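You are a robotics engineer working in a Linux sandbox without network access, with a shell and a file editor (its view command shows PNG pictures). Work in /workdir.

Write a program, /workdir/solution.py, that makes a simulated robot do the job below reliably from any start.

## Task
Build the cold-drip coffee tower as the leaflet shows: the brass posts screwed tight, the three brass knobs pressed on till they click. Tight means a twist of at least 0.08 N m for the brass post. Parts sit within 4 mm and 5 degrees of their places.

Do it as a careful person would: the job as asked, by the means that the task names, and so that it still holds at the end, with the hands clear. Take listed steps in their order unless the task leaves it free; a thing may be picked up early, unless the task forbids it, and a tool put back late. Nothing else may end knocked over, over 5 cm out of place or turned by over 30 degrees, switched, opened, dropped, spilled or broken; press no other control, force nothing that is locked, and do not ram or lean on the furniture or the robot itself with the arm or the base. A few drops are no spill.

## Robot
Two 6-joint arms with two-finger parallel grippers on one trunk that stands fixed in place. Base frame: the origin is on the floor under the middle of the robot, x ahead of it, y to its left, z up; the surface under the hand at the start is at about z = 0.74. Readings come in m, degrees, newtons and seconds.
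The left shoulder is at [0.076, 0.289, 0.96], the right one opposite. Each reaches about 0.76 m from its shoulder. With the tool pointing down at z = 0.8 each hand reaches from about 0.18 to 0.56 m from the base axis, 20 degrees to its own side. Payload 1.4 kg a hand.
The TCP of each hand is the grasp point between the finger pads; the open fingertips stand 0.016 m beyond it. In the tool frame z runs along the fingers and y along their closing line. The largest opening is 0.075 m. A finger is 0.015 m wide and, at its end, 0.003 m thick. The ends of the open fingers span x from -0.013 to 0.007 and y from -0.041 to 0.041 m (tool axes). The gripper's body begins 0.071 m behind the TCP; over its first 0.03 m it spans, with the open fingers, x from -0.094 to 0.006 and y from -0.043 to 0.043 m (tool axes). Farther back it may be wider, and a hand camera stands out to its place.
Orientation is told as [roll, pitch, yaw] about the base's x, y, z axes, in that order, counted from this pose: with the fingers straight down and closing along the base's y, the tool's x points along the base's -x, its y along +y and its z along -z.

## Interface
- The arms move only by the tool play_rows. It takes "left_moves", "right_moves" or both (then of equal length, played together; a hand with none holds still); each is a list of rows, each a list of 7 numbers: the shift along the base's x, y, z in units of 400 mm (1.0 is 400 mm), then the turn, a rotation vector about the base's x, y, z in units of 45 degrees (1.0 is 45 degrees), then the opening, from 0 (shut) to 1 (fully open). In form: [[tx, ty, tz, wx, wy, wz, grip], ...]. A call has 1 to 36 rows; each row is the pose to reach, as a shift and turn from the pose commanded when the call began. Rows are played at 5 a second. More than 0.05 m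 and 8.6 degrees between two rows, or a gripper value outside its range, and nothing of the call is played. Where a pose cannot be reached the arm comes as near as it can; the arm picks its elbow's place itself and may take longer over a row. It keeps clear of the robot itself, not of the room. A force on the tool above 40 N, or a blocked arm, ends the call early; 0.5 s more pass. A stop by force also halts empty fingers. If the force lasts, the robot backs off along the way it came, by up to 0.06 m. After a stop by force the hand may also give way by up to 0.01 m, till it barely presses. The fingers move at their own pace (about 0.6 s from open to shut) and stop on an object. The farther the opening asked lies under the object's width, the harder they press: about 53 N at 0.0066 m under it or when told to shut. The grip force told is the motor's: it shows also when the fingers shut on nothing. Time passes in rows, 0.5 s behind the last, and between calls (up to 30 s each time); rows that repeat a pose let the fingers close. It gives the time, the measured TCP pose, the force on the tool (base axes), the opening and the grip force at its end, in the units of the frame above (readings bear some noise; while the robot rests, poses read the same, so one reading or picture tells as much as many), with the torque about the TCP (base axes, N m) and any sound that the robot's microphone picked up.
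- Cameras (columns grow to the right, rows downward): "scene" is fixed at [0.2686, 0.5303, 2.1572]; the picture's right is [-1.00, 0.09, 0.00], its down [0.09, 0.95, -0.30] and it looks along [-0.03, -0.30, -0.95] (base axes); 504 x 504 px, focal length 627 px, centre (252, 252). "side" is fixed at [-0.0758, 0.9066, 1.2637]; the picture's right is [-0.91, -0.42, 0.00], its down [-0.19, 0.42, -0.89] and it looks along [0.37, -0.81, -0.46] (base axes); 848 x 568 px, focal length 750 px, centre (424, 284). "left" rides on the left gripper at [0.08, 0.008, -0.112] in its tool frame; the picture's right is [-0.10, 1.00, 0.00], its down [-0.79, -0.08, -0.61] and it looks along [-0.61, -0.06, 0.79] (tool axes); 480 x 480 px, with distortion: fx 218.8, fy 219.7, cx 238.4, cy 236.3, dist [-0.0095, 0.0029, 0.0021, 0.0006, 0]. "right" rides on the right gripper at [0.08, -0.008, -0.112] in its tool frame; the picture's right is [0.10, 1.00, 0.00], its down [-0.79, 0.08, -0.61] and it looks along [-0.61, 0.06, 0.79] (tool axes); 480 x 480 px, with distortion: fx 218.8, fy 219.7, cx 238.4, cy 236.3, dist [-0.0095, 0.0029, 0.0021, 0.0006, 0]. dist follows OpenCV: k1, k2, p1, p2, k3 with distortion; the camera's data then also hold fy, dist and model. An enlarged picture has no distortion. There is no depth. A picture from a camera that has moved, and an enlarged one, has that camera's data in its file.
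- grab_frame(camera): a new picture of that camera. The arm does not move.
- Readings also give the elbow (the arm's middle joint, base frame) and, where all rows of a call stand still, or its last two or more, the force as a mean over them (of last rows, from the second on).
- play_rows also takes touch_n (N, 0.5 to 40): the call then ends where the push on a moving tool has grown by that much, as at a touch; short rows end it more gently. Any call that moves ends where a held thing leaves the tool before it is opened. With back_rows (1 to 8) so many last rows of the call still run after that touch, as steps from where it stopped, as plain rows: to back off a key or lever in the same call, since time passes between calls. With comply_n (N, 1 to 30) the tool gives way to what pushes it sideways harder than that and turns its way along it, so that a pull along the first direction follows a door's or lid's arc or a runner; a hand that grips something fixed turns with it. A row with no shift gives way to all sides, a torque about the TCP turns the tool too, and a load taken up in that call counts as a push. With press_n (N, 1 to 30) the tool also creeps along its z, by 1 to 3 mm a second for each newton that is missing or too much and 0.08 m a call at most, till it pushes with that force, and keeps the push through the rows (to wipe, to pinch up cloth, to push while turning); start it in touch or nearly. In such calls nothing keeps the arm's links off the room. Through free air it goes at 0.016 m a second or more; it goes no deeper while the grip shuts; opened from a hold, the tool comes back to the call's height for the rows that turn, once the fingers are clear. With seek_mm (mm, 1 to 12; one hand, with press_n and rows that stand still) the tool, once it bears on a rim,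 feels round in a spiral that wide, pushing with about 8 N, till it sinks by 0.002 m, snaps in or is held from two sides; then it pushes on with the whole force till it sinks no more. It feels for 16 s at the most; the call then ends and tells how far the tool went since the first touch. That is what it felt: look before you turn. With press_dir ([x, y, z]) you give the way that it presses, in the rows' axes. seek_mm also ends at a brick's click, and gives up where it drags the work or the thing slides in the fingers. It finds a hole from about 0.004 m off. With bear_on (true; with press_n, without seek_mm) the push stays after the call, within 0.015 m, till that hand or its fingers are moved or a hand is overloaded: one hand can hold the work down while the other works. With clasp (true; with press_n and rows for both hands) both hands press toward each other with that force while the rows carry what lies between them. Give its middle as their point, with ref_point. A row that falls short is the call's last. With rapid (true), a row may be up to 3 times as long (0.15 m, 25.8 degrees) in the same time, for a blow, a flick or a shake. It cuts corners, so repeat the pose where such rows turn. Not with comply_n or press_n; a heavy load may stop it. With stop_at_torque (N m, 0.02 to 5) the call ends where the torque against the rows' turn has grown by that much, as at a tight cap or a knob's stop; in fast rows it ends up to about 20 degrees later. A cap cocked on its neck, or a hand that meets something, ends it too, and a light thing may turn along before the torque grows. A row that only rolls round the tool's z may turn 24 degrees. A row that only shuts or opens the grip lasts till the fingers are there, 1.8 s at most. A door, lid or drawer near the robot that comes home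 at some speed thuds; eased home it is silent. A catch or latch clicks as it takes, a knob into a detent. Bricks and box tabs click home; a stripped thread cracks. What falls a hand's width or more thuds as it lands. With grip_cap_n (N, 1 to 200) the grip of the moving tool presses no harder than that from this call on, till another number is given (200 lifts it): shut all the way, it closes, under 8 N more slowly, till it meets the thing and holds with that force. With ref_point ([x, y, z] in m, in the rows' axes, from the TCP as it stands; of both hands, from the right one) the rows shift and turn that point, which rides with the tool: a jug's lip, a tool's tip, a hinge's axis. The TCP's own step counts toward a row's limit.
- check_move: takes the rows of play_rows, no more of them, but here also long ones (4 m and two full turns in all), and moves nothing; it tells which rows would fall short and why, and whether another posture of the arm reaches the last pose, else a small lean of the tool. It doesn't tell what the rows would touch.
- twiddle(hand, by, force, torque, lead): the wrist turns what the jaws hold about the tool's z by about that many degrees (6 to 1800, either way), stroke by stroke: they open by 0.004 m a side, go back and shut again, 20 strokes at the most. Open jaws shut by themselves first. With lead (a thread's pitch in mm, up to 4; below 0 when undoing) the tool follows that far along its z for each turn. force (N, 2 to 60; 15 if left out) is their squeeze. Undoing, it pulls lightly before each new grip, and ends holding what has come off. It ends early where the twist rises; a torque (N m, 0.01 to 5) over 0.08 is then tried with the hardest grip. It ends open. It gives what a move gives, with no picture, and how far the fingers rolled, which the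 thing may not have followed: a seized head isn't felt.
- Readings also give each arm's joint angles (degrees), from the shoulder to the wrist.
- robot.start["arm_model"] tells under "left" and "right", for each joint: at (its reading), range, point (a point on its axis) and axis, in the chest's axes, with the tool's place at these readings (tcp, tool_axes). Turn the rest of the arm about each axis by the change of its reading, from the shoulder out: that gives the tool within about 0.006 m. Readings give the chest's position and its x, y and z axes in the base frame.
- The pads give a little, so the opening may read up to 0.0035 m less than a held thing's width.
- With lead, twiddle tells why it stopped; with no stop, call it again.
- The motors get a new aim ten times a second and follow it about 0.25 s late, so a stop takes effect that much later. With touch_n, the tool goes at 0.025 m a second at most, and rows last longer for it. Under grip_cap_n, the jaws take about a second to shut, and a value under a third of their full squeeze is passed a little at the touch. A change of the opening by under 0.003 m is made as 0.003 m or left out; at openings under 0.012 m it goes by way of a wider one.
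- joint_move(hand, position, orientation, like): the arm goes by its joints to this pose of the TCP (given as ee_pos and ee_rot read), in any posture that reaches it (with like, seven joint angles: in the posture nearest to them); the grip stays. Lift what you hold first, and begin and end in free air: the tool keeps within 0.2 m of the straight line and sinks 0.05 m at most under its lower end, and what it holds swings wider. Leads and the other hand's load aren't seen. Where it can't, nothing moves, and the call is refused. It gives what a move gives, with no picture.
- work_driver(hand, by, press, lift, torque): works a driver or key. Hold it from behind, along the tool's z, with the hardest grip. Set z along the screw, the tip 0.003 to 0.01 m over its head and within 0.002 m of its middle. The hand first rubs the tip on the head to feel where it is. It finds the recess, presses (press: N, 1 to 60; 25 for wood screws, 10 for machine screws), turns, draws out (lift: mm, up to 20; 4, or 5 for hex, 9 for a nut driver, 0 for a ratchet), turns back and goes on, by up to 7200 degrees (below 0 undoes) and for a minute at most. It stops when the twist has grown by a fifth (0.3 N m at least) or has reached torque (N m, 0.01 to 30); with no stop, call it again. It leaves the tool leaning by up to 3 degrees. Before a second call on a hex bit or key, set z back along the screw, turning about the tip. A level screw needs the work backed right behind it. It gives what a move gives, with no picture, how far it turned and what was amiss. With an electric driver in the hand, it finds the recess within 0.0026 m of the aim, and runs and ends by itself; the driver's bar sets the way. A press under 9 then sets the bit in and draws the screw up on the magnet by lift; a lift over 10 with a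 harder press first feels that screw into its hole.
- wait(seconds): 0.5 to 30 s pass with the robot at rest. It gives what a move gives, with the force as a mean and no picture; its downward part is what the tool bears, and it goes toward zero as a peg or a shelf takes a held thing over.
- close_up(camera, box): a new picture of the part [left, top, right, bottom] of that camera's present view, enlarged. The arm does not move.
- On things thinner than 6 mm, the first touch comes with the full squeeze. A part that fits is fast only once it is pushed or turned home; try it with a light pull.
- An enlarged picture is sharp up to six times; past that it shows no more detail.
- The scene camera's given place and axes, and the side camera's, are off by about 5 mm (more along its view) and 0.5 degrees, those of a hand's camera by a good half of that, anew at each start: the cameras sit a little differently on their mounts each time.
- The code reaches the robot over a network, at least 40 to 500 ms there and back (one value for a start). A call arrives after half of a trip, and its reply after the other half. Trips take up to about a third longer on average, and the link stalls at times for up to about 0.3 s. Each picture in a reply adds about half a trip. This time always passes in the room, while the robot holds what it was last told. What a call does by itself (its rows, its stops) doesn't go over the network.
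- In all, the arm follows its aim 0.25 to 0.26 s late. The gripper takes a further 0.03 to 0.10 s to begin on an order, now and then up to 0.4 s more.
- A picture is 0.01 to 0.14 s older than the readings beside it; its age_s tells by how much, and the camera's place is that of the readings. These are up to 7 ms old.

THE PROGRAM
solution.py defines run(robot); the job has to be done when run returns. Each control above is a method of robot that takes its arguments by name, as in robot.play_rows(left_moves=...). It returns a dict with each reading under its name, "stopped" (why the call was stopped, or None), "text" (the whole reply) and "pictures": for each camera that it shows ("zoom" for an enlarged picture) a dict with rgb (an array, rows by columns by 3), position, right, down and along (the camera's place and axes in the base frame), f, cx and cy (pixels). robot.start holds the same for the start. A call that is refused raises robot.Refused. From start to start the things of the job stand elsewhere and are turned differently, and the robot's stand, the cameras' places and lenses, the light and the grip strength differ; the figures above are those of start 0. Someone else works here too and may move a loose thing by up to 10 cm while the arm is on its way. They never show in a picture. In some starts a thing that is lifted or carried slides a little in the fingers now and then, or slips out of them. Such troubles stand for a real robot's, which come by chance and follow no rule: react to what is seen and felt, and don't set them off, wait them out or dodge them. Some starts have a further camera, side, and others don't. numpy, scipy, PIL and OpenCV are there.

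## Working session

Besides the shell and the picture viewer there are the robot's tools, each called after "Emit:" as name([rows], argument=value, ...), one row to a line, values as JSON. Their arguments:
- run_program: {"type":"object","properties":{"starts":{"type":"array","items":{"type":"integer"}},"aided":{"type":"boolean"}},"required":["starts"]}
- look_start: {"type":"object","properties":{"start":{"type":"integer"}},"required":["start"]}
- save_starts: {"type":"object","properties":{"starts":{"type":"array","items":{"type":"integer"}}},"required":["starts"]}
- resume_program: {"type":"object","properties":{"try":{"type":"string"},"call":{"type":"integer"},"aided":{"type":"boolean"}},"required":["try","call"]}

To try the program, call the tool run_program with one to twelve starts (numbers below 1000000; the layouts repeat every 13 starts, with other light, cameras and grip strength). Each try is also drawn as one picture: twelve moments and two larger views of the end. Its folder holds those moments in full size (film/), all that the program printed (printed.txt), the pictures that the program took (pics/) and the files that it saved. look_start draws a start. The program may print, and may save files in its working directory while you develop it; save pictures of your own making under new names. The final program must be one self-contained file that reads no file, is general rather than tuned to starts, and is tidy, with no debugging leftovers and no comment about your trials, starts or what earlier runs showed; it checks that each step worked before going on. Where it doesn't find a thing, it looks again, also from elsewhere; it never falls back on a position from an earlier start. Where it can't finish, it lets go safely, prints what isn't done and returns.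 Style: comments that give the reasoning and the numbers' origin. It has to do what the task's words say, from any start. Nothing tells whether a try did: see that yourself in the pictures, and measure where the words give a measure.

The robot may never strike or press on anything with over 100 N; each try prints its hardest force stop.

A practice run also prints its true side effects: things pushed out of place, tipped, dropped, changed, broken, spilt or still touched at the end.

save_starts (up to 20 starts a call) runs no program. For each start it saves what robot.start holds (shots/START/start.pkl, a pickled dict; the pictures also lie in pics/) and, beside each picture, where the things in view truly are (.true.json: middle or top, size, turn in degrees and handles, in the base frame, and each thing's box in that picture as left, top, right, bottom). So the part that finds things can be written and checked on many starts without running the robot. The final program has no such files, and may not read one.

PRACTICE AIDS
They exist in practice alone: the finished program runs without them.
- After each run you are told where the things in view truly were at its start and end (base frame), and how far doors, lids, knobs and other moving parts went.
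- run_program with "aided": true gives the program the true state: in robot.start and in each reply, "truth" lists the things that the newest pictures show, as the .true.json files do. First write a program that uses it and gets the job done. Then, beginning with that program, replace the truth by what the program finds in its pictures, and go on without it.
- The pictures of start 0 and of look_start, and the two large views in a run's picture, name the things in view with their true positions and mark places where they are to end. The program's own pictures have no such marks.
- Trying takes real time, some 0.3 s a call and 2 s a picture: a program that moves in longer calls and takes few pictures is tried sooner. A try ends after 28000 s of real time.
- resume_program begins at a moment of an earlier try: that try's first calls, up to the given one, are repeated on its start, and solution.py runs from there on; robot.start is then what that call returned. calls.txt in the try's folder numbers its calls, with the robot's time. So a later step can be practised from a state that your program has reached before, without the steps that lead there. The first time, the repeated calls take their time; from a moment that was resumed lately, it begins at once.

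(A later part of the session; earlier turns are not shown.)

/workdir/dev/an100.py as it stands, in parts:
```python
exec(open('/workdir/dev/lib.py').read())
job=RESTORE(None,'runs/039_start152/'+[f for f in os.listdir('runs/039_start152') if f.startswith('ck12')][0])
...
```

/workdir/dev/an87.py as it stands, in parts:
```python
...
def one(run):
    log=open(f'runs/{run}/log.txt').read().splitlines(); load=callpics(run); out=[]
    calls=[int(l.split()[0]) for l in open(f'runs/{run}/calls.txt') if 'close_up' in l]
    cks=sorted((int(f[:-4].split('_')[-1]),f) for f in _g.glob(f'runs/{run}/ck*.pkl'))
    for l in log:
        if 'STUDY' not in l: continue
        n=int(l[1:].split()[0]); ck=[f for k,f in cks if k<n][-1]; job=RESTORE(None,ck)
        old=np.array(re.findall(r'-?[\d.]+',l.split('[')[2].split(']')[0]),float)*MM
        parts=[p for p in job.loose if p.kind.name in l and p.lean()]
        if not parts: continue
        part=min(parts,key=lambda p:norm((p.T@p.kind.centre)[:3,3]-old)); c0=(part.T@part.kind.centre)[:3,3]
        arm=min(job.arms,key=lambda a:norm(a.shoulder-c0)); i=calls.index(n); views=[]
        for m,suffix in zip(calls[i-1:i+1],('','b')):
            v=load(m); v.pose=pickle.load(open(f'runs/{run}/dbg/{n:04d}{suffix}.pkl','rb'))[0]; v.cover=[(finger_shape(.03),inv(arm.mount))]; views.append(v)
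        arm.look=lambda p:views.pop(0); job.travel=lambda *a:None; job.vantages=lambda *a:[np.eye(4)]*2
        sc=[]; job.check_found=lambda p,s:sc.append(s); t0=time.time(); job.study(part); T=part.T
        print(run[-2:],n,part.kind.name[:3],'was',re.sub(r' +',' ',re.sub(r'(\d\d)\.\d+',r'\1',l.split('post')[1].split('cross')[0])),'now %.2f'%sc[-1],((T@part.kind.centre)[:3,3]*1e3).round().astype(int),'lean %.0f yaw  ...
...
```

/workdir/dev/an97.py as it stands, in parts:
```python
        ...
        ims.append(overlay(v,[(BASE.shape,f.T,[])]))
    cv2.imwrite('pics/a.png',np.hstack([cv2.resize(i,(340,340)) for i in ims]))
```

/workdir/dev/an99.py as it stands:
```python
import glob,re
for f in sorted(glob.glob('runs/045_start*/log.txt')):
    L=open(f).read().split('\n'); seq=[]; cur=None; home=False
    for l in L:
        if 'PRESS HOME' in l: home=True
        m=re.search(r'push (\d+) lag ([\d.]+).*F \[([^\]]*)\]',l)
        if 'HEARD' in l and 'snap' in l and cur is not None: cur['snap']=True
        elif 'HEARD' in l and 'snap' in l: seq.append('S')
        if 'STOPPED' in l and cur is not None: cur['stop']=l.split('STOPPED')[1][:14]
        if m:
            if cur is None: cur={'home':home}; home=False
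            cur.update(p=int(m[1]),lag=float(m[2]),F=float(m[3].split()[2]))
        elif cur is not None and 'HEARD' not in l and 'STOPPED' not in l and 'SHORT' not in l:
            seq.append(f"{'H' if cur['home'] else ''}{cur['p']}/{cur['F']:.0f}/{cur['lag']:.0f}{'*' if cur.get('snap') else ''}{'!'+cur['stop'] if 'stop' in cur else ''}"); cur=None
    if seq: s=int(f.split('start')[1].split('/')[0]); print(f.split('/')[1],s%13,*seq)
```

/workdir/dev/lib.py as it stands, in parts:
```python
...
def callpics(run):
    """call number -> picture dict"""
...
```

Emit:
run_program(starts=[178,179,191,204,192,205,197,195,185,190,186,188])

```text
start 178: the program ran to its end; ended at 1880 s after 1136 calls; force stops 0; side effects: none; picture: runs/045_start178/film.png
truly, at the start (base frame, m): tower base middle [0.537, -0.046, 0.754], turned -98.0 degrees; black post middle [0.401, 0.305, 0.799], turned -93.0 degrees; black post middle [0.398, 0.253, 0.799], turned -93.0 degrees; black post middle [0.396, 0.202, 0.799], turned -93.0 degrees; dark shelf middle [0.572, 0.171, 0.745], turned -91.0 degrees; pale shelf middle [0.566, 0.345, 0.745], turned -89.0 degrees; glass carafe middle [0.602, -0.221, 0.774], turned -48.0 degrees; grounds cup middle [0.417, -0.239, 0.764], turned -151.0 degrees; drip screen middle [0.401, -0.047, 0.75], turned -3.0 degrees; blue water tank middle [0.574, -0.31, 0.779], turned 8.0 degrees; tank lid middle [0.482, -0.399, 0.755], turned 36.0 degrees; brass post middle [0.456, 0.303, 0.81], turned -93.0 degrees; brass knob middle [0.648, -0.014, 0.75], turned 124.0 degrees; brass post middle [0.454, 0.251, 0.81], turned -93.0 degrees; brass knob middle [0.374, 0.011, 0.75], turned 115.0 degrees; brass post middle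 [0.452, 0.199, 0.81], turned -93.0 degrees
truly, at the end (base frame, m): tower base middle [0.535, -0.046, 0.754], turned -99.0 degrees; black post middle [0.498, 0.012, 0.903], turned -122.0 degrees; black post middle [0.482, -0.09, 0.903], turned -111.0 degrees; black post middle [0.58, -0.054, 0.903], turned -121.0 degrees; dark shelf middle [0.536, -0.046, 0.853], turned -99.0 degrees; pale shelf middle [0.535, -0.046, 0.935], turned -99.0 degrees; glass carafe middle [0.519, -0.045, 0.792], turned 30.0 degrees; grounds cup middle [0.522, -0.044, 0.864], turned -124.0 degrees; drip screen middle [0.523, -0.043, 0.887], turned 16.0 degrees; blue water tank middle [0.521, -0.043, 0.961], turned 59.0 degrees; tank lid middle [0.521, -0.043, 1.008], turned 87.0 degrees; brass post middle [0.579, -0.054, 0.814], turned -130.0 degrees; brass knob middle [0.482, -0.09, 0.95], turned 124.0 degrees; brass post middle [0.482, -0.091, 0.814], turned -122.0 degrees; brass knob middle [0.58, -0.054, 0.95], turned 117.0 degrees; brass post middle [0.499, 0.012, 0.814], turned -143.0 degrees
DONE 1867.4 setbacks 0

start 179: the program ran to its end; ended at 1755 s after 1142 calls; force stops 0; side effects: none; picture: runs/045_start179/film.png
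truly, at the start (base frame, m): tower base middle [0.489, 0.122, 0.754], turned -5.0 degrees; black post middle [0.446, 0.414, 0.799], turned -95.0 degrees; black post middle [0.441, 0.362, 0.799], turned -95.0 degrees; black post middle [0.436, 0.311, 0.799], turned -95.0 degrees; dark shelf middle [0.673, 0.218, 0.745], turned -153.0 degrees; pale shelf middle [0.659, 0.444, 0.745], turned 66.0 degrees; glass carafe middle [0.657, -0.07, 0.774], turned -90.0 degrees; grounds cup middle [0.613, 0.07, 0.764], turned 175.0 degrees; drip screen middle [0.463, -0.091, 0.75], turned 166.0 degrees; blue water tank middle [0.464, -0.283, 0.779], turned -40.0 degrees; tank lid middle [0.562, -0.137, 0.755], turned 156.0 degrees; brass post middle [0.502, 0.409, 0.81], turned -95.0 degrees; brass knob middle [0.554, -0.244, 0.75], turned 20.0 degrees; brass post middle [0.497, 0.357, 0.81], turned -95.0 degrees; brass knob middle [0.468, -0.2, 0.75], turned -42.0 degrees; brass post middle [0.492, 0.305, 0.81], turned -95.0 degrees
truly, at the end (base frame, m): tower base middle [0.487, 0.123, 0.754], turned -5.0 degrees; black post middle [0.432, 0.082, 0.903], turned -140.0 degrees; black post middle [0.491, 0.168, 0.903], turned -111.0 degrees; black post middle [0.536, 0.074, 0.903], turned -149.0 degrees; dark shelf middle [0.498, 0.099, 0.853], turned -124.0 degrees; pale shelf middle [0.488, 0.123, 0.935], turned -5.0 degrees; glass carafe middle [0.485, 0.109, 0.792], turned -47.0 degrees; grounds cup middle [0.487, 0.107, 0.864], turned 172.0 degrees; drip screen middle [0.488, 0.107, 0.887], turned -179.0 degrees; blue water tank middle [0.486, 0.109, 0.961], turned 5.0 degrees; tank lid middle [0.487, 0.109, 1.008], turned 172.0 degrees; brass post middle [0.432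, 0.082, 0.814], turned -138.0 degrees; brass knob middle [0.432, 0.082, 0.95], turned 113.0 degrees; brass post middle [0.491, 0.168, 0.814], turned -122.0 degrees; brass knob middle [0.491, 0.168, 0.95], turned -17.0 degrees; brass post middle [0.536, 0.074, 0.814], turned -121.0 degrees
Setback: the carafe is not where it was.
DONE 1741.3 setbacks 1

start 191: the program ran to its end; ended at 1678 s after 1144 calls; force stops 0; side effects: none; picture: runs/045_start191/film.png
truly, at the start (base frame, m): tower base middle [0.537, -0.046, 0.754], turned -98.0 degrees; black post middle [0.401, 0.305, 0.799], turned -93.0 degrees; black post middle [0.398, 0.253, 0.799], turned -93.0 degrees; black post middle [0.396, 0.202, 0.799], turned -93.0 degrees; dark shelf middle [0.572, 0.171, 0.745], turned -91.0 degrees; pale shelf middle [0.566, 0.345, 0.745], turned -89.0 degrees; glass carafe middle [0.602, -0.221, 0.774], turned -48.0 degrees; grounds cup middle [0.417, -0.239, 0.764], turned -151.0 degrees; drip screen middle [0.401, -0.047, 0.75], turned -3.0 degrees; blue water tank middle [0.574, -0.31, 0.779], turned 8.0 degrees; tank lid middle [0.482, -0.399, 0.755], turned 36.0 degrees; brass post middle [0.456, 0.303, 0.81], turned -93.0 degrees; brass knob middle [0.648, -0.014, 0.75], turned 124.0 degrees; brass post middle [0.454, 0.251, 0.81], turned -93.0 degrees; brass knob middle [0.374, 0.011, 0.75], turned 115.0 degrees; brass post middle [0.452, 0.199, 0.81], turned -93.0 degrees
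truly, at the end (base frame, m): tower base middle [0.531, -0.048, 0.754], turned -104.0 degrees; black post middle [0.5, 0.012, 0.903], turned -127.0 degrees; black post middle [0.475, -0.088, 0.903], turned -124.0 degrees; black post middle [0.575, -0.059, 0.903], turned -127.0 degrees; dark shelf middle [0.532, -0.048, 0.853], turned -104.0 degrees; pale shelf middle [0.531, -0.049, 0.935], turned -104.0 degrees; glass carafe middle [0.516, -0.045, 0.792], turned 10.0 degrees; grounds cup middle [0.518, -0.043, 0.864], turned -115.0 degrees; drip screen middle [0.519, -0.043, 0.887], turned -57.0 degrees; blue water tank middle [0.518, -0.045, 0.961], turned 34.0 degrees; tank lid middle [0.518, -0.045, 1.008], turned 81.0 degrees; brass post middle [0.5, 0.013, 0.814], turned -117.0 degrees; brass knob middle [0.475, -0.088, 0.95], turned 130.0 degrees; brass post middle [0.475, -0.088, 0.814], turned -125.0 degrees; brass knob middle [0.575, -0.059, 0.95], turned 99.0 degrees; brass post middle [0.575, -0.059, 0.814], turned -147.0 degrees
DONE 1666.5 setbacks 0

start 204: the program ran to its end; ended at 2564 s after 1600 calls; force stops 0; side effects: none; picture: runs/045_start204/film.png
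truly, at the start (base frame, m): tower base middle [0.537, -0.046, 0.754], turned -98.0 degrees; black post middle [0.401, 0.305, 0.799], turned -93.0 degrees; black post middle [0.398, 0.253, 0.799], turned -93.0 degrees; black post middle [0.396, 0.202, 0.799], turned -93.0 degrees; dark shelf middle [0.572, 0.171, 0.745], turned -91.0 degrees; pale shelf middle [0.566, 0.345, 0.745], turned -89.0 degrees; glass carafe middle [0.602, -0.221, 0.774], turned -48.0 degrees; grounds cup middle [0.417, -0.239, 0.764], turned -151.0 degrees; drip screen middle [0.401, -0.047, 0.75], turned -3.0 degrees; blue water tank middle [0.574, -0.31, 0.779], turned 8.0 degrees; tank lid middle [0.482, -0.399, 0.755], turned 36.0 degrees; brass post middle [0.456, 0.303, 0.81], turned -93.0 degrees; brass knob middle [0.648, -0.014, 0.75], turned 124.0 degrees; brass post middle [0.454, 0.251, 0.81], turned -93.0 degrees; brass knob middle [0.374, 0.011, 0.75], turned 115.0 degrees; brass post middle [0.452, 0.199, 0.81], turned -93.0 degrees
truly, at the end (base frame, m): tower base middle [0.535, -0.046, 0.754], turned -98.0 degrees; black post middle [0.483, -0.091, 0.903], turned -121.0 degrees; black post middle [0.498, 0.012, 0.903], turned -120.0 degrees; black post middle [0.579, -0.053, 0.903], turned -130.0 degrees; dark shelf middle [0.535, -0.047, 0.853], turned -98.0 degrees; pale shelf middle [0.535, -0.047, 0.935], turned -98.0 degrees; glass carafe middle [0.52, -0.045, 0.792], turned 36.0 degrees; grounds cup middle [0.521, -0.044, 0.864], turned -108.0 degrees; drip screen middle [0.522, -0.044, 0.887], turned -1.0 degrees; blue water tank middle [0.521, -0.044, 0.961], turned 40.0 degrees; tank lid middle [0.521, -0.044, 1.008], turned 88.0 degrees; brass post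 middle [0.483, -0.091, 0.814], turned -124.0 degrees; brass knob middle [0.483, -0.091, 0.95], turned 120.0 degrees; brass post middle [0.498, 0.012, 0.814], turned -112.0 degrees; brass knob middle [0.58, -0.053, 0.95], turned 115.0 degrees; brass post middle [0.58, -0.052, 0.814], turned -141.0 degrees
Setback: the fingers did not get the brass post.
Setback: the brass post is not seen in the tower.
Setback: the brass post is not seen in the tower.
Setback: the knob is not where it was.
Setback: no grasp of the knob suits both its places.
DONE 2551.1 setbacks 5

start 192: the program ran to its end; ended at 1874 s after 1243 calls; force stops 0; side effects: none; picture: runs/045_start192/film.png
truly, at the start (base frame, m): tower base middle [0.489, 0.122, 0.754], turned -5.0 degrees; black post middle [0.446, 0.414, 0.799], turned -95.0 degrees; black post middle [0.441, 0.362, 0.799], turned -95.0 degrees; black post middle [0.436, 0.311, 0.799], turned -95.0 degrees; dark shelf middle [0.673, 0.218, 0.745], turned -153.0 degrees; pale shelf middle [0.659, 0.444, 0.745], turned 66.0 degrees; glass carafe middle [0.657, -0.07, 0.774], turned -90.0 degrees; grounds cup middle [0.613, 0.07, 0.764], turned 175.0 degrees; drip screen middle [0.463, -0.091, 0.75], turned 166.0 degrees; blue water tank middle [0.464, -0.283, 0.779], turned -40.0 degrees; tank lid middle [0.562, -0.137, 0.755], turned 156.0 degrees; brass post middle [0.502, 0.409, 0.81], turned -95.0 degrees; brass knob middle [0.554, -0.244, 0.75], turned 20.0 degrees; brass post middle [0.497, 0.357, 0.81], turned -95.0 degrees; brass knob middle [0.468, -0.2, 0.75], turned -42.0 degrees; brass post middle [0.492, 0.305, 0.81], turned -95.0 degrees
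truly, at the end (base frame, m): tower base middle [0.487, 0.123, 0.754], turned -6.0 degrees; black post middle [0.43, 0.083, 0.903], turned -143.0 degrees; black post middle [0.492, 0.167, 0.903], turned -106.0 degrees; black post middle [0.533, 0.072, 0.903], turned -130.0 degrees; dark shelf middle [0.496, 0.099, 0.853], turned -126.0 degrees; pale shelf middle [0.486, 0.122, 0.935], turned -6.0 degrees; glass carafe middle [0.483, 0.108, 0.795], turned -45.0 degrees; grounds cup middle [0.483, 0.108, 0.864], turned 138.0 degrees; drip screen middle [0.485, 0.108, 0.887], turned -171.0 degrees; blue water tank middle [0.485, 0.107, 0.961], turned 4.0 degrees; tank lid middle [0.486, 0.107, 1.008], turned 169.0 degrees; brass post middle [0.43, 0.084, 0.814], turned -120.0 degrees; brass knob middle [0.43, 0.083, 0.95], turned 112.0 degrees; brass post middle [0.533, 0.072, 0.814], turned -123.0 degrees; brass knob middle [0.492, 0.167, 0.95], turned -8.0 degrees; brass post middle [0.492, 0.167, 0.814], turned -114.0 degrees
Setback: the left hand has lost what it held.
DONE 1860.2 setbacks 1

start 205: the program ran to its end; ended at 1539 s after 1066 calls; force stops 0; side effects: none; picture: runs/045_start205/film.png
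truly, at the start (base frame, m): tower base middle [0.489, 0.122, 0.754], turned -5.0 degrees; black post middle [0.446, 0.414, 0.799], turned -95.0 degrees; black post middle [0.441, 0.362, 0.799], turned -95.0 degrees; black post middle [0.436, 0.311, 0.799], turned -95.0 degrees; dark shelf middle [0.673, 0.218, 0.745], turned -153.0 degrees; pale shelf middle [0.659, 0.444, 0.745], turned 66.0 degrees; glass carafe middle [0.657, -0.07, 0.774], turned -90.0 degrees; grounds cup middle [0.613, 0.07, 0.764], turned 175.0 degrees; drip screen middle [0.463, -0.091, 0.75], turned 166.0 degrees; blue water tank middle [0.464, -0.283, 0.779], turned -40.0 degrees; tank lid middle [0.562, -0.137, 0.755], turned 156.0 degrees; brass post middle [0.502, 0.409, 0.81], turned -95.0 degrees; brass knob middle [0.554, -0.244, 0.75], turned 20.0 degrees; brass post middle [0.497, 0.357, 0.81], turned -95.0 degrees; brass knob middle [0.468, -0.2, 0.75], turned -42.0 degrees; brass post middle [0.492, 0.305, 0.81], turned -95.0 degrees
truly, at the end (base frame, m): tower base middle [0.488, 0.124, 0.754], turned -4.0 degrees; black post middle [0.433, 0.082, 0.903], turned -130.0 degrees; black post middle [0.491, 0.168, 0.903], turned -111.0 degrees; black post middle [0.536, 0.075, 0.903], turned -130.0 degrees; dark shelf middle [0.499, 0.101, 0.853], turned -124.0 degrees; pale shelf middle [0.488, 0.124, 0.935], turned -4.0 degrees; glass carafe middle [0.486, 0.109, 0.793], turned 8.0 degrees; grounds cup middle [0.487, 0.109, 0.864], turned 142.0 degrees; drip screen middle [0.488, 0.108, 0.887], turned -169.0 degrees; blue water tank middle [0.488, 0.109, 0.961], turned 5.0 degrees; tank lid middle [0.489, 0.109, 1.008], turned 172.0 degrees; brass post middle [0.433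, 0.082, 0.814], turned -131.0 degrees; brass knob middle [0.433, 0.082, 0.95], turned 114.0 degrees; brass post middle [0.491, 0.169, 0.814], turned -116.0 degrees; brass knob middle [0.491, 0.168, 0.95], turned -16.0 degrees; brass post middle [0.536, 0.075, 0.814], turned -120.0 degrees
DONE 1526.0 setbacks 0

start 197: the program ran to its end; ended at 1499 s after 1028 calls; force stops 0; side effects: none; picture: runs/045_start197/film.png
truly, at the start (base frame, m): tower base middle [0.434, -0.037, 0.754], turned 67.0 degrees; black post middle [0.346, 0.254, 0.799], turned -115.0 degrees; black post middle [0.324, 0.207, 0.799], turned -115.0 degrees; black post middle [0.302, 0.16, 0.799], turned -115.0 degrees; dark shelf middle [0.549, 0.176, 0.745], turned 171.0 degrees; pale shelf middle [0.534, 0.347, 0.745], turned 148.0 degrees; glass carafe middle [0.34, -0.352, 0.774], turned 107.0 degrees; grounds cup middle [0.477, -0.201, 0.764], turned -159.0 degrees; drip screen middle [0.344, -0.197, 0.75], turned 87.0 degrees; blue water tank middle [0.574, -0.249, 0.779], turned -180.0 degrees; tank lid middle [0.512, -0.378, 0.755], turned 84.0 degrees; brass post middle [0.397, 0.23, 0.81], turned -115.0 degrees; brass knob middle [0.582, -0.065, 0.75], turned -3.0 degrees; brass post middle [0.375, 0.183, 0.81], turned -115.0 degrees; brass knob middle [0.294, -0.086, 0.75], turned 71.0 degrees; brass post middle [0.352, 0.136, 0.81], turned -115.0 degrees
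truly, at the end (base frame, m): tower base middle [0.432, -0.038, 0.754], turned 65.0 degrees; black post middle [0.391, -0.019, 0.903], turned -130.0 degrees; black post middle [0.451, -0.103, 0.903], turned -150.0 degrees; black post middle [0.495, -0.009, 0.903], turned -142.0 degrees; dark shelf middle [0.447, -0.059, 0.853], turned -175.0 degrees; pale shelf middle [0.432, -0.038, 0.935], turned 65.0 degrees; glass carafe middle [0.445, -0.045, 0.792], turned -118.0 degrees; grounds cup middle [0.446, -0.044, 0.864], turned -130.0 degrees; drip screen middle [0.447, -0.043, 0.887], turned 103.0 degrees; blue water tank middle [0.447, -0.043, 0.961], turned -141.0 degrees; tank lid middle [0.448, -0.043, 1.008], turned 130.0 degrees; brass post middle [0.391, -0.019, 0.814], turned -140.0 degrees; brass knob middle [0.391, -0.019, 0.95], turned -27.0 degrees; brass post middle [0.451, -0.104, 0.814], turned -137.0 degrees; brass knob middle [0.495, -0.009, 0.95], turned 104.0 degrees; brass post middle [0.495, -0.009, 0.814], turned -151.0 degrees
DONE 1488.8 setbacks 0

start 195: the program ran to its end; ended at 1602 s after 969 calls; force stops 0; side effects: none; picture: runs/045_start195/film.png
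truly, at the start (base frame, m): tower base middle [0.308, -0.094, 0.754], turned 64.0 degrees; black post middle [0.188, 0.302, 0.799], turned -92.0 degrees; black post middle [0.186, 0.25, 0.799], turned -92.0 degrees; black post middle [0.185, 0.198, 0.799], turned -92.0 degrees; dark shelf middle [0.37, 0.17, 0.745], turned -176.0 degrees; pale shelf middle [0.286, 0.441, 0.745], turned 53.0 degrees; glass carafe middle [0.236, -0.331, 0.774], turned 2.0 degrees; grounds cup middle [0.45, -0.286, 0.764], turned -176.0 degrees; drip screen middle [0.197, 0.055, 0.75], turned 93.0 degrees; blue water tank middle [0.406, -0.392, 0.779], turned -61.0 degrees; tank lid middle [0.333, -0.257, 0.755], turned -114.0 degrees; brass post middle [0.244, 0.301, 0.81], turned -92.0 degrees; brass knob middle [0.33, 0.051, 0.75], turned 123.0 degrees; brass post middle [0.242, 0.249, 0.81], turned -92.0 degrees; brass knob middle [0.187, -0.199, 0.75], turned -114.0 degrees; brass post middle [0.241, 0.197, 0.81], turned -92.0 degrees
truly, at the end (base frame, m): tower base middle [0.307, -0.093, 0.754], turned 64.0 degrees; black post middle [0.371, -0.067, 0.903], turned 102.0 degrees; black post middle [0.267, -0.074, 0.903], turned 93.0 degrees; black post middle [0.325, -0.16, 0.903], turned -158.0 degrees; dark shelf middle [0.321, -0.115, 0.853], turned -176.0 degrees; pale shelf middle [0.334, -0.092, 0.935], turned -56.0 degrees; glass carafe middle [0.32, -0.101, 0.792], turned 5.0 degrees; grounds cup middle [0.319, -0.1, 0.864], turned -121.0 degrees; drip screen middle [0.319, -0.101, 0.887], turned 18.0 degrees; blue water tank middle [0.321, -0.1, 0.961], turned -7.0 degrees; tank lid middle [0.322, -0.099, 1.008], turned -109.0 degrees; brass post middle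 [0.267, -0.074, 0.814], turned 162.0 degrees; brass knob middle [0.325, -0.16, 0.95], turned 116.0 degrees; brass post middle [0.325, -0.16, 0.814], turned -128.0 degrees; brass knob middle [0.371, -0.067, 0.95], turned -40.0 degrees; brass post middle [0.371, -0.066, 0.814], turned -157.0 degrees
DONE 1591.1 setbacks 0

start 185: the program ran to its end; ended at 1613 s after 1047 calls; force stops 0; side effects: none; picture: runs/045_start185/film.png
truly, at the start (base frame, m): tower base middle [0.494, 0.058, 0.754], turned -94.0 degrees; black post middle [0.421, 0.315, 0.799], turned -100.0 degrees; black post middle [0.413, 0.263, 0.799], turned -100.0 degrees; black post middle [0.404, 0.212, 0.799], turned -100.0 degrees; dark shelf middle [0.637, 0.236, 0.745], turned -80.0 degrees; pale shelf middle [0.62, 0.447, 0.745], turned -157.0 degrees; glass carafe middle [0.627, 0.011, 0.774], turned -62.0 degrees; grounds cup middle [0.486, -0.317, 0.764], turned 130.0 degrees; drip screen middle [0.624, -0.161, 0.75], turned 112.0 degrees; blue water tank middle [0.47, -0.182, 0.779], turned 97.0 degrees; tank lid middle [0.37, -0.273, 0.755], turned -81.0 degrees; brass post middle [0.477, 0.305, 0.81], turned -100.0 degrees; brass knob middle [0.498, -0.082, 0.75], turned -56.0 degrees; brass post middle [0.468, 0.254, 0.81], turned -100.0 degrees; brass knob middle [0.355, -0.024, 0.75], turned -52.0 degrees; brass post middle [0.459, 0.203, 0.81], turned -100.0 degrees
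truly, at the end (base frame, m): tower base middle [0.495, 0.057, 0.754], turned -94.0 degrees; black post middle [0.446, 0.008, 0.903], turned -133.0 degrees; black post middle [0.454, 0.112, 0.903], turned -114.0 degrees; black post middle [0.54, 0.054, 0.903], turned -122.0 degrees; dark shelf middle [0.495, 0.058, 0.853], turned -94.0 degrees; pale shelf middle [0.471, 0.046, 0.935], turned 146.0 degrees; glass carafe middle [0.479, 0.059, 0.793], turned -78.0 degrees; grounds cup middle [0.481, 0.06, 0.864], turned -174.0 degrees; drip screen middle [0.481, 0.06, 0.887], turned 109.0 degrees; blue water tank middle [0.479, 0.059, 0.961], turned 114.0 degrees; tank lid middle [0.479, 0.059, 1.008], turned -55.0 degrees; brass post middle [0.446, 0.009, 0.814], turned -129.0 degrees; brass knob middle [0.446, 0.008, 0.95], turned -28.0 degrees; brass post middle [0.453, 0.112, 0.814], turned -131.0 degrees; brass knob middle [0.54, 0.054, 0.95], turned -15.0 degrees; brass post middle [0.539, 0.054, 0.814], turned -110.0 degrees
DONE 1602.2 setbacks 0

start 190: the program ran to its end; ended at 1744 s after 1044 calls; force stops 0; side effects: none; picture: runs/045_start190/film.png
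truly, at the start (base frame, m): tower base middle [0.481, -0.019, 0.754], turned 4.0 degrees; black post middle [0.413, 0.307, 0.799], turned -81.0 degrees; black post middle [0.421, 0.255, 0.799], turned -81.0 degrees; black post middle [0.43, 0.204, 0.799], turned -81.0 degrees; dark shelf middle [0.609, 0.153, 0.745], turned -69.0 degrees; pale shelf middle [0.617, 0.375, 0.745], turned -116.0 degrees; glass carafe middle [0.652, -0.103, 0.774], turned -76.0 degrees; grounds cup middle [0.419, -0.228, 0.764], turned 70.0 degrees; drip screen middle [0.557, -0.163, 0.75], turned 172.0 degrees; blue water tank middle [0.641, -0.33, 0.779], turned -12.0 degrees; tank lid middle [0.575, -0.238, 0.755], turned -174.0 degrees; brass post middle [0.469, 0.315, 0.81], turned -81.0 degrees; brass knob middle [0.417, 0.133, 0.75], turned 173.0 degrees; brass post middle [0.477, 0.264, 0.81], turned -81.0 degrees; brass knob middle [0.452, -0.141, 0.75], turned -157.0 degrees; brass post middle [0.485, 0.213, 0.81], turned -81.0 degrees
truly, at the end (base frame, m): tower base middle [0.48, -0.02, 0.754], turned 2.0 degrees; black post middle [0.479, 0.025, 0.903], turned -119.0 degrees; black post middle [0.43, -0.067, 0.903], turned -118.0 degrees; black post middle [0.534, -0.063, 0.903], turned -130.0 degrees; dark shelf middle [0.48, -0.02, 0.853], turned 2.0 degrees; pale shelf middle [0.468, -0.043, 0.935], turned 123.0 degrees; glass carafe middle [0.48, -0.036, 0.792], turned -73.0 degrees; grounds cup middle [0.481, -0.036, 0.864], turned 92.0 degrees; drip screen middle [0.482, -0.036, 0.887], turned -165.0 degrees; blue water tank middle [0.48, -0.034, 0.961], turned 30.0 degrees; tank lid middle [0.479, -0.035, 1.008], turned -142.0 degrees; brass post middle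 [0.478, 0.025, 0.814], turned -119.0 degrees; brass knob middle [0.534, -0.063, 0.95], turned 144.0 degrees; brass post middle [0.43, -0.067, 0.814], turned -115.0 degrees; brass knob middle [0.43, -0.067, 0.95], turned 155.0 degrees; brass post middle [0.534, -0.063, 0.814], turned -124.0 degrees
DONE 1731.9 setbacks 0

start 186: the program ran to its end; ended at 1807 s after 1182 calls; force stops 0; side effects: none; picture: runs/045_start186/film.png
truly, at the start (base frame, m): tower base middle [0.41, -0.037, 0.754], turned 9.0 degrees; black post middle [0.385, 0.211, 0.799], turned -113.0 degrees; black post middle [0.365, 0.163, 0.799], turned -113.0 degrees; black post middle [0.345, 0.115, 0.799], turned -113.0 degrees; dark shelf middle [0.605, 0.134, 0.745], turned -74.0 degrees; pale shelf middle [0.598, 0.325, 0.745], turned 95.0 degrees; glass carafe middle [0.579, -0.439, 0.774], turned 22.0 degrees; grounds cup middle [0.484, -0.19, 0.764], turned -79.0 degrees; drip screen middle [0.612, -0.166, 0.75], turned 146.0 degrees; blue water tank middle [0.544, -0.289, 0.779], turned -135.0 degrees; tank lid middle [0.425, -0.291, 0.755], turned -19.0 degrees; brass post middle [0.437, 0.189, 0.81], turned -113.0 degrees; brass knob middle [0.586, -0.027, 0.75], turned 61.0 degrees; brass post middle [0.417, 0.141, 0.81], turned -113.0 degrees; brass knob middle [0.452, -0.436, 0.75], turned 18.0 degrees; brass post middle [0.397, 0.093, 0.81], turned -113.0 degrees
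truly, at the end (base frame, m): tower base middle [0.409, -0.038, 0.754], turned 7.0 degrees; black post middle [0.363, -0.09, 0.903], turned -154.0 degrees; black post middle [0.404, 0.006, 0.903], turned -115.0 degrees; black post middle [0.466, -0.077, 0.903], turned -166.0 degrees; dark shelf middle [0.424, -0.059, 0.853], turned -113.0 degrees; pale shelf middle [0.409, -0.039, 0.935], turned 7.0 degrees; glass carafe middle [0.41, -0.054, 0.793], turned 81.0 degrees; grounds cup middle [0.41, -0.054, 0.864], turned -46.0 degrees; drip screen middle [0.411, -0.053, 0.887], turned 174.0 degrees; blue water tank middle [0.411, -0.053, 0.961], turned -95.0 degrees; tank lid middle [0.411, -0.054, 1.008], turned 8.0 degrees; brass post middle [0.364, -0.09, 0.814], turned -137.0 degrees; brass knob middle [0.404, 0.006, 0.95], turned 39.0 degrees; brass post middle [0.404, 0.006, 0.814], turned -145.0 degrees; brass knob middle [0.363, -0.09, 0.95], turned -141.0 degrees; brass post middle [0.467, -0.076, 0.814], turned -152.0 degrees
Setback: the right hand has lost what it held.
Setback: the tank is not where it was.
DONE 1796.2 setbacks 2

start 188: the program ran to its end; ended at 1526 s after 990 calls; force stops 0; side effects: none; picture: runs/045_start188/film.png
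truly, at the start (base frame, m): tower base middle [0.375, -0.078, 0.754], turned 131.0 degrees; black post middle [0.267, 0.24, 0.799], turned -89.0 degrees; black post middle [0.268, 0.188, 0.799], turned -89.0 degrees; black post middle [0.27, 0.136, 0.799], turned -89.0 degrees; dark shelf middle [0.429, 0.194, 0.745], turned -84.0 degrees; pale shelf middle [0.479, 0.362, 0.745], turned 4.0 degrees; glass carafe middle [0.553, -0.186, 0.774], turned -82.0 degrees; grounds cup middle [0.519, -0.29, 0.764], turned 40.0 degrees; drip screen middle [0.526, -0.008, 0.75], turned -154.0 degrees; blue water tank middle [0.457, -0.414, 0.779], turned -23.0 degrees; tank lid middle [0.325, -0.329, 0.755], turned -68.0 degrees; brass post middle [0.323, 0.241, 0.81], turned -89.0 degrees; brass knob middle [0.403, 0.071, 0.75], turned -85.0 degrees; brass post middle [0.324, 0.189, 0.81], turned -89.0 degrees; brass knob middle [0.435, -0.305, 0.75], turned -13.0 degrees; brass post middle [0.326, 0.137, 0.81], turned -89.0 degrees
truly, at the end (base frame, m): tower base middle [0.374, -0.078, 0.754], turned 130.0 degrees; black post middle [0.34, -0.106, 0.903], turned -119.0 degrees; black post middle [0.375, -0.009, 0.903], turned -118.0 degrees; black post middle [0.443, -0.089, 0.903], turned -129.0 degrees; dark shelf middle [0.4, -0.074, 0.853], turned -110.0 degrees; pale shelf middle [0.4, -0.073, 0.935], turned -110.0 degrees; glass carafe middle [0.385, -0.069, 0.793], turned -73.0 degrees; grounds cup middle [0.386, -0.069, 0.864], turned 60.0 degrees; drip screen middle [0.387, -0.071, 0.887], turned -174.0 degrees; blue water tank middle [0.387, -0.067, 0.961], turned 27.0 degrees; tank lid middle [0.387, -0.067, 1.008], turned 12.0 degrees; brass post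 middle [0.375, -0.009, 0.814], turned -124.0 degrees; brass knob middle [0.34, -0.106, 0.95], turned -106.0 degrees; brass post middle [0.34, -0.107, 0.814], turned -125.0 degrees; brass knob middle [0.443, -0.089, 0.95], turned 16.0 degrees; brass post middle [0.442, -0.089, 0.814], turned -148.0 degrees
Setback: the cup is not where it was.
DONE 1512.4 setbacks 1
```

```bash
cd /workdir; grep -n -A34 "PICK carafe" runs/045_start192/log.txt | cut -c1-190 | tail -50; grep -h "INSPECT carafe" runs/045_*/log.txt
```

```text
327:[649 1046] PICK carafe right cost 5.80 tilt 56 [645.59 -79.85 740.  ] lean 0 to lean 0
328-[649 1046] travel left [ 94.63 496.96 990.  ] gap 30.0 slack 7.065047400324192
329-[650 1054] travel right [639.66 -84.83 838.48] gap 30.0 slack 47.86822514954448
330-[654 1065] locate carafe 0.46 [-0.43  0.45 -5.32 -0.04  0.05 -0.  ]
331-[661 1072]   gripped F [-0.5  0.3  0.1] M [ 0.   -0.01 -0.04] w 56.2 g 24
332-[662 1074]   lifted F [ 0.1  0.4 -3.4] M [ 0.02 -0.08  0.  ] w 56.2 g 24
333-[664 1076]   held carafe 0.53 [ 0.43 -0.14  0.58 -0.41  0.36  0.  ] w 56.2
334-[665 1076]   held carafe 0.53 [ 0.39 -0.13  0.56 -0.41  0.38  0.  ] w 56.2
335-[665 1076] SET DOWN carafe [590. 150. 740.] 4.52395242637281 tilt 57
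336-[665 1076] travel right [583.15 143.99 838.38] gap 30.0 slack 11.528756050366926
337-[668 1084]   held carafe 0.53 [ 0.53 -0.27  0.58 -0.45  0.34  0.  ] w 56.2
338-[672 1089]   set [-0.1  -1.25 -2.16 -0.17 -0.46 -0.36] F [-2.4 -0.5  0.5] M [-0.05  0.02 -0.1 ] w 56.2 g 24
339:[674 1092] PICK carafe left cost 1.00 tilt 30 [590.73 148.98 740.  ] lean 0 
340-[674 1092] travel right [  94.63 -496.96  990.  ] gap 30.0 slack 10.126888375400224
341-[676 1104] travel left [585.78 151.88 841.56] gap 30.0 slack 30.89504999755944
342-[679 1112] locate carafe 0.56 [-1.42 -0.68 -2.13  0.07  0.    0.  ]
343-[684 1117]   gripped F [-1.5  1.   0.4] M [ 0.01  0.   -0.01] w 58.5 g 0
344-[685 1119]   lifted F [-2.7  1.7 -2.8] M [-0.01 -0.06 -0.02] w 57.4 g 25
345-[687 1120]   held carafe 0.57 [ 0.52  0.25 -0.32  0.15  0.24 -0.  ] w 57.4
346-[687 1120] travel left [467.01  95.98 936.82] gap 30.0 slack 36.135671761218575
347-[690 1129]   held carafe 0.58 [ 0.44  0.23 -0.25  0.15  0.23 -0.  ] w 57.4
348-[691 1129]   tower 0.74 [-0.84  1.41  0.26 -0.11  0.05  0.32]
349-[695 1135]   held carafe 0.48 [ 0. -0.  0. -0. -0.  0.] w 57.4
350-[696 1135]   tower 0.71 [ 0.71 -0.13 -0.31 -0.09  0.14  0.07]
351-[696 1135]    close 0.71 [-0.14 -0.09  0.13]
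352-[697 1137]   land [-0.31 -0.1   5.  ]
353-[698 1139]    dip [-1.09 -0.09  2.75]
354-[699 1140]    dip [-0.6  -0.11  2.12]
355-[702 1142]   held carafe 0.43 [-0.49  0.02 -0.12  0.03  0.98  0.  ] w 57.4
356-[703 1142]   tower 0.72 [ 0.59 -0.4   0.42 -0.06  0.06 -0.09]
357-[703 1142]    close 0.73 [-0.1  -0.09  0.14]
358-[705 1146]   land [-0.18 -0.22  5.  ]
359-[706 1147]    dip [-1.46 -0.21  1.32]
360-[711 1151]   tower 0.71 [-0.38  0.06  0.27 -0.11  0.12 -0.02]
361-[711 1151]    close 0.72 [-0.03 -0.05  0.06]
362-[711 1151] INSPECT carafe 0.39 [-0.65  0.66  0.49  0.53  0.05 -0.  ]
363-[711 1151] ==== checkpoint 05
364-[711 1151] PICK dark shelf left cost 0.58 tilt 38 [651.73 223.45 740.  ] lean 0 
365-[711 1151] travel left [627.71 198.54 784.02] gap 30.0 slack 32.264422908655256
366-[714 1162] locate dark shelf 0.81 [-1.35 -6.27 -2.17  0.18 -0.08 -0.09]
367-[720 1168]   gripped F [ 1.2 -0.3  1.4] M [0.07 0.01 0.02] w 21.3 g 51
368-[721 1169]   lifted F [-4.8  1.1 -2.6] M [-0.01 -0.06  0.02] w 20.9 g 51
369-[723 1170]   held dark shelf 0.75 [-0.19 -0.68 -1.38  0.23  1.88  0.42] w 20.9
370-[723 1170] travel left [463.82  65.1  909.3 ] gap 30.0 slack 60.473282430491004
371-[726 1178]   held dark shelf 0.76 [-0.19 -0.66 -1.4   0.25  1.95  0.39] w 20.9
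372-[727 1178]   tower 0.73 [-0.35  0.3   0.41 -0.13  0.11  0.16]
373-[731 1181]   held dark shelf 0.75 [-0.21 -0.61 -1.41  0.25  1.93  0.41] w 20.9
[634 1096] INSPECT carafe 0.54 [-0.93 -0.77 -1.04 -0.34  0.19  0.  ]
[703 1134] INSPECT carafe 0.58 [-1.14  0.38 -0.57  0.01  0.02 -0.  ]
[600 961] INSPECT carafe 0.52 [-0.99  0.25 -0.19  0.41  0.67  0.  ]
[541 908] INSPECT carafe 0.57 [-0.73 -0.9  -0.19 -0.88  0.34 -0.  ]
[495 821] INSPECT carafe 0.54 [-0.33 -0.81 -0.24 -0.73  0.33  0.  ]
[620 1087] INSPECT carafe 0.59 [-0.24 -1.19 -1.01 -0.38  0.15 -0.  ]
[650 984] INSPECT carafe 0.57 [-0.77 -0.7  -1.08 -0.33  0.28 -0.  ]
[711 1151] INSPECT carafe 0.39 [-0.65  0.66  0.49  0.53  0.05 -0.  ]
[536 933] INSPECT carafe 0.56 [-1.12 -0.03 -0.61  0.08 -0.1  -0.  ]
[592 922] INSPECT carafe 0.55 [-1.15 -0.12 -0.66  0.1  -0.08  0.  ]
[966 1610] INSPECT carafe 0.59 [-0.29 -0.3  -0.92  0.13 -0.21 -0.  ]
[652 1007] INSPECT carafe 0.56 [-1.26  0.11 -0.03 -0.05  0.99  0.  ]
```

```bash
cd /workdir; sed -i "s#runs/0\[23\]\[0-9\]_start#runs/045_start#" dev/an99.py; python3 dev/an99.py | cut -c1-150; grep -h "PRESS HOME" runs/045_*/log.txt | cut -c1-120; grep -h "eased" runs/045_*/log.txt | awk -F'[][]' '{print $4}' | tr '\n' '|'; echo; grep -n "SETBACK\|HEARD thud\|HANGS\|SLID" runs/045_start204/log.txt runs/045_start192/log.txt runs/045_start186/log.txt | cut -c1-170
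```

```text
045_start178 9 16/14/11 H22/18/8* 20/16/11 H26/19/9* 14/10/11*
045_start179 10 20/17/10* 20/17/12 H22/20/6* 18/15/10*
045_start185 3 22/18/11 H24/19/9* 16/14/4* 22/18/8*
045_start186 4 22/17/6* 20/16/8* 22/17/6*
045_start188 6 16/11/4* 22/17/6* 20/17/8*
045_start190 8 20/18/11* 22/19/12* 18/15/10*
045_start191 9 20/17/12 H24/20/9* 20/16/12 H20/17/7* 12/10/11 H18/15/4*
045_start192 10 16/12/10* 18/15/12 H22/18/6* 20/16/12 H24/20/6*
045_start195 0 20/16/5* 24/18/4* 26/19/8*
045_start197 2 14/14/7* 24/19/6* 20/16/7*
045_start204 9 16/11/10! stopped in ro H20/14/9* 20/15/11 H22/20/8* 12/11/10! stopped in ro H22/18/7*
045_start205 10 18/14/8* 16/12/9* 20/14/11*
[932 1558] PRESS HOME right 6.180657167472436 47.5 [ 0.14  0.05 -1.  ]
[1000 1652] PRESS HOME left 3.3073312608832786 39.99999999999999 [-0. -0. -1.]
[1007 1551] PRESS HOME left 0.5513655282511871 24.999999999999996 [-0. -0. -1.]
[872 1343] PRESS HOME left 4.307392563590909 35.0 [ 0.14 -0.05 -1.  ]
[922 1372] PRESS HOME right 5.62180393621884 42.5 [ 0.13  0.07 -1.  ]
[989 1453] PRESS HOME left 3.6856112060653716 35.0 [-0. -0. -1.]
[1060 1547] PRESS HOME right 0.5610964233012954 20.0 [-0. -0. -1.]
[1056 1594] PRESS HOME left 0.5496169821748371 24.999999999999996 [-0. -0. -1.]
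[1145 1708] PRESS HOME left 0.5320496664126325 25.0 [-0. -0. -1.]
[1221 2002] PRESS HOME right 6.4109827476852015 47.5 [ 0.13  0.07 -1.  ]
[1281 2082] PRESS HOME left 3.46270987362352 39.99999999999999 [-0. -0. -1.]
[1515 2427] PRESS HOME right 0.5695329591880534 22.499999999999996 [-0. -0. -1.]
-0.16 -0.71  0.34| 1.04  1.02 -2.75|-0.04  1.49  0.38|-0.08  0.57 -1.48|-2.1   0.1  -1.18| 0.99 -0.3  -0.79| 1.08 -0.32  0.21| 0.85 -0.44 -1.46|-0.62  1.02 -1.27| 0.7  -0.97  0.41| 0.73  0.03 -1.4 | 0.99  0.07 -1.16| 0.17  0.32 -0.99| 0.13  0.37 -0.9 |-0.21  0.6  -0.95| 0.04  0.39 -0.69|-0.62  2.1  -0.91| 0.12  1.23 -0.85| 0.38 -1.09 -0.9 | 2.3   0.88 -0.87| 0.1   1.63 -1.41| 0.83  0.47 -1.1 |-2.37 -0.44  0.8 | 0.48  2.19 -1.62|0.97 0.03 0.25|-0.46  0.53 -1.52|-0.07 -0.49  0.29| 0.23 -0.13 -1.11|-0.33 -0.26 -1.  | 0.5  -0.05 -0.23| 0.71  0.53 -1.15| 0.21 -0.06 -0.82| 0.3  -0.25 -1.5 | 0.12  1.19 -0.8 | 0.28  0.92 -1.54|-1.13  1.03 -1.22|-1.47 -0.38 -0.91|-0.44 -0.13 -1.1 | 0.56 -0.12 -0.6 |-0.1  -0.34  1.03|-0.12  0.53 -1.21|-0.12  0.47  0.65| 0.28  1.11 -0.91| 0.43 -0.32  0.51|-0.79 -0.2  -1.5 |-0.31  0.   -1.54|-0.04  0.14 -0.95|-2.05  0.64 -3.08|
runs/045_start204/log.txt:159:[339 550] !! SETBACK Trouble('the fingers did not get the brass post')
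runs/045_start204/log.txt:164:[346 563] !! SETBACK Trouble('the brass post is not seen in the tower')
runs/045_start204/log.txt:169:[352 573] !! SETBACK Lost('the brass post is not seen in the tower')
runs/045_start204/log.txt:698:[1313 2138] !! SETBACK Lost('the knob is not where it was')
runs/045_start204/log.txt:714:[1397 2263] !! SETBACK Lost('no grasp of the knob suits both its places')
runs/045_start192/log.txt:96:[195 353] !! SETBACK Lost('the left hand has lost what it held')
runs/045_start192/log.txt:208:[431 686] !! SLID 0.53 0.81 [-24.8    0.16   5.1    0.51  22.19   0.1 ]
runs/045_start192/log.txt:485:[915 1416] !! SLID 0.32 0.68 [ 0.66  0.48 -2.33  3.51 -1.98 -0.24]
runs/045_start192/log.txt:511:[961 1470] !! SLID 0.57 0.76 [ -0.84  -0.31 -18.29  -7.49  -4.79  -0.99]
runs/045_start186/log.txt:207:[420 695] !! SLID 0.49 0.75 [ -0.24   0.06 -27.     0.07   0.21   0.  ]
runs/045_start186/log.txt:482:[860 1350] !! HEARD thud
runs/045_start186/log.txt:483:[861 1350] !! SETBACK Lost('the right hand has lost what it held')
runs/045_start186/log.txt:569:[1047 1621] !! SETBACK Lost('the tank is not where it was')
```

```bash
cd /workdir; ls runs/045_start192/dbg | grep -E "^0(69|70|71)" | tr '\n' ' '; ls runs/045_start192/film; python3 - <<'E'
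exec(open('/workdir/dev/lib.py').read())
ims=[]
for run,k in (('045_start192',709),('045_start192',710),('045_start179',None),('045_start205',None)):
    pic=callpics(run)
    if k is None:
        n=int([l for l in open(f'runs/{run}/log.txt') if 'INSPECT carafe' in l][0][1:].split()[0]); k=n-1
    try: im=cv2.resize(pic(k).rgb[:,:,::-1],(480,480))
    except Exception as e: print(run,k,e); continue
    cv2.putText(im,f'{run} {k}',(3,16),0,.55,(0,0,255),2); ims.append(im)
cv2.imwrite('pics/a.png',np.hstack(ims))
E
grep -h -o "glass carafe middle \[[^]]*\]" /dev/null; grep -n "name == \"carafe\"\|\"carafe\"" src/*.py | cut -c1-200
```

```text
0690.jpg 0690.pkl 0691.jpg 0691.pkl 0695.jpg 0695.pkl 0696.jpg 0696.pkl 0702.jpg 0702.pkl 0703.jpg 0703.pkl 0711.jpg 0711.pkl 0711b.jpg 0711b.pkl 0714.jpg 0714.pkl 00_0s.png
01_50s.png
02_109s.png
03_164s.png
04_263s.png
05_450s.png
06_624s.png
07_956s.png
08_1120s.png
09_1307s.png
10_1612s.png
11_1874s.png
045_start192 709 709 is not in list
src/b_shapes.py:217:    Kind("carafe", carafe_shape(), 29, 69, LEATHER, [(24.5, 56)], 1, (90, 180), GLASS),
src/f_job.py:20:    "carafe": (58, (33,), 18, 5, 0, 28, 0.7),
src/f_job.py:33:    "carafe": (58, (32,), 12), "cup": (56, (33,), 12), "tank": (58, (48,), 6),
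src/f_job.py:36:INSETS = ("carafe", "cup", "screen", "tank", "lid")
src/f_job.py:553:        return 0.13 if kind.name == "carafe" else max(HANDLING[kind].entry + 0.02, rise_of(kind, grasp))
src/f_job.py:758:        self.sight_tower(arm, at + 0.1 * UP * (kind.name == "carafe"))
```

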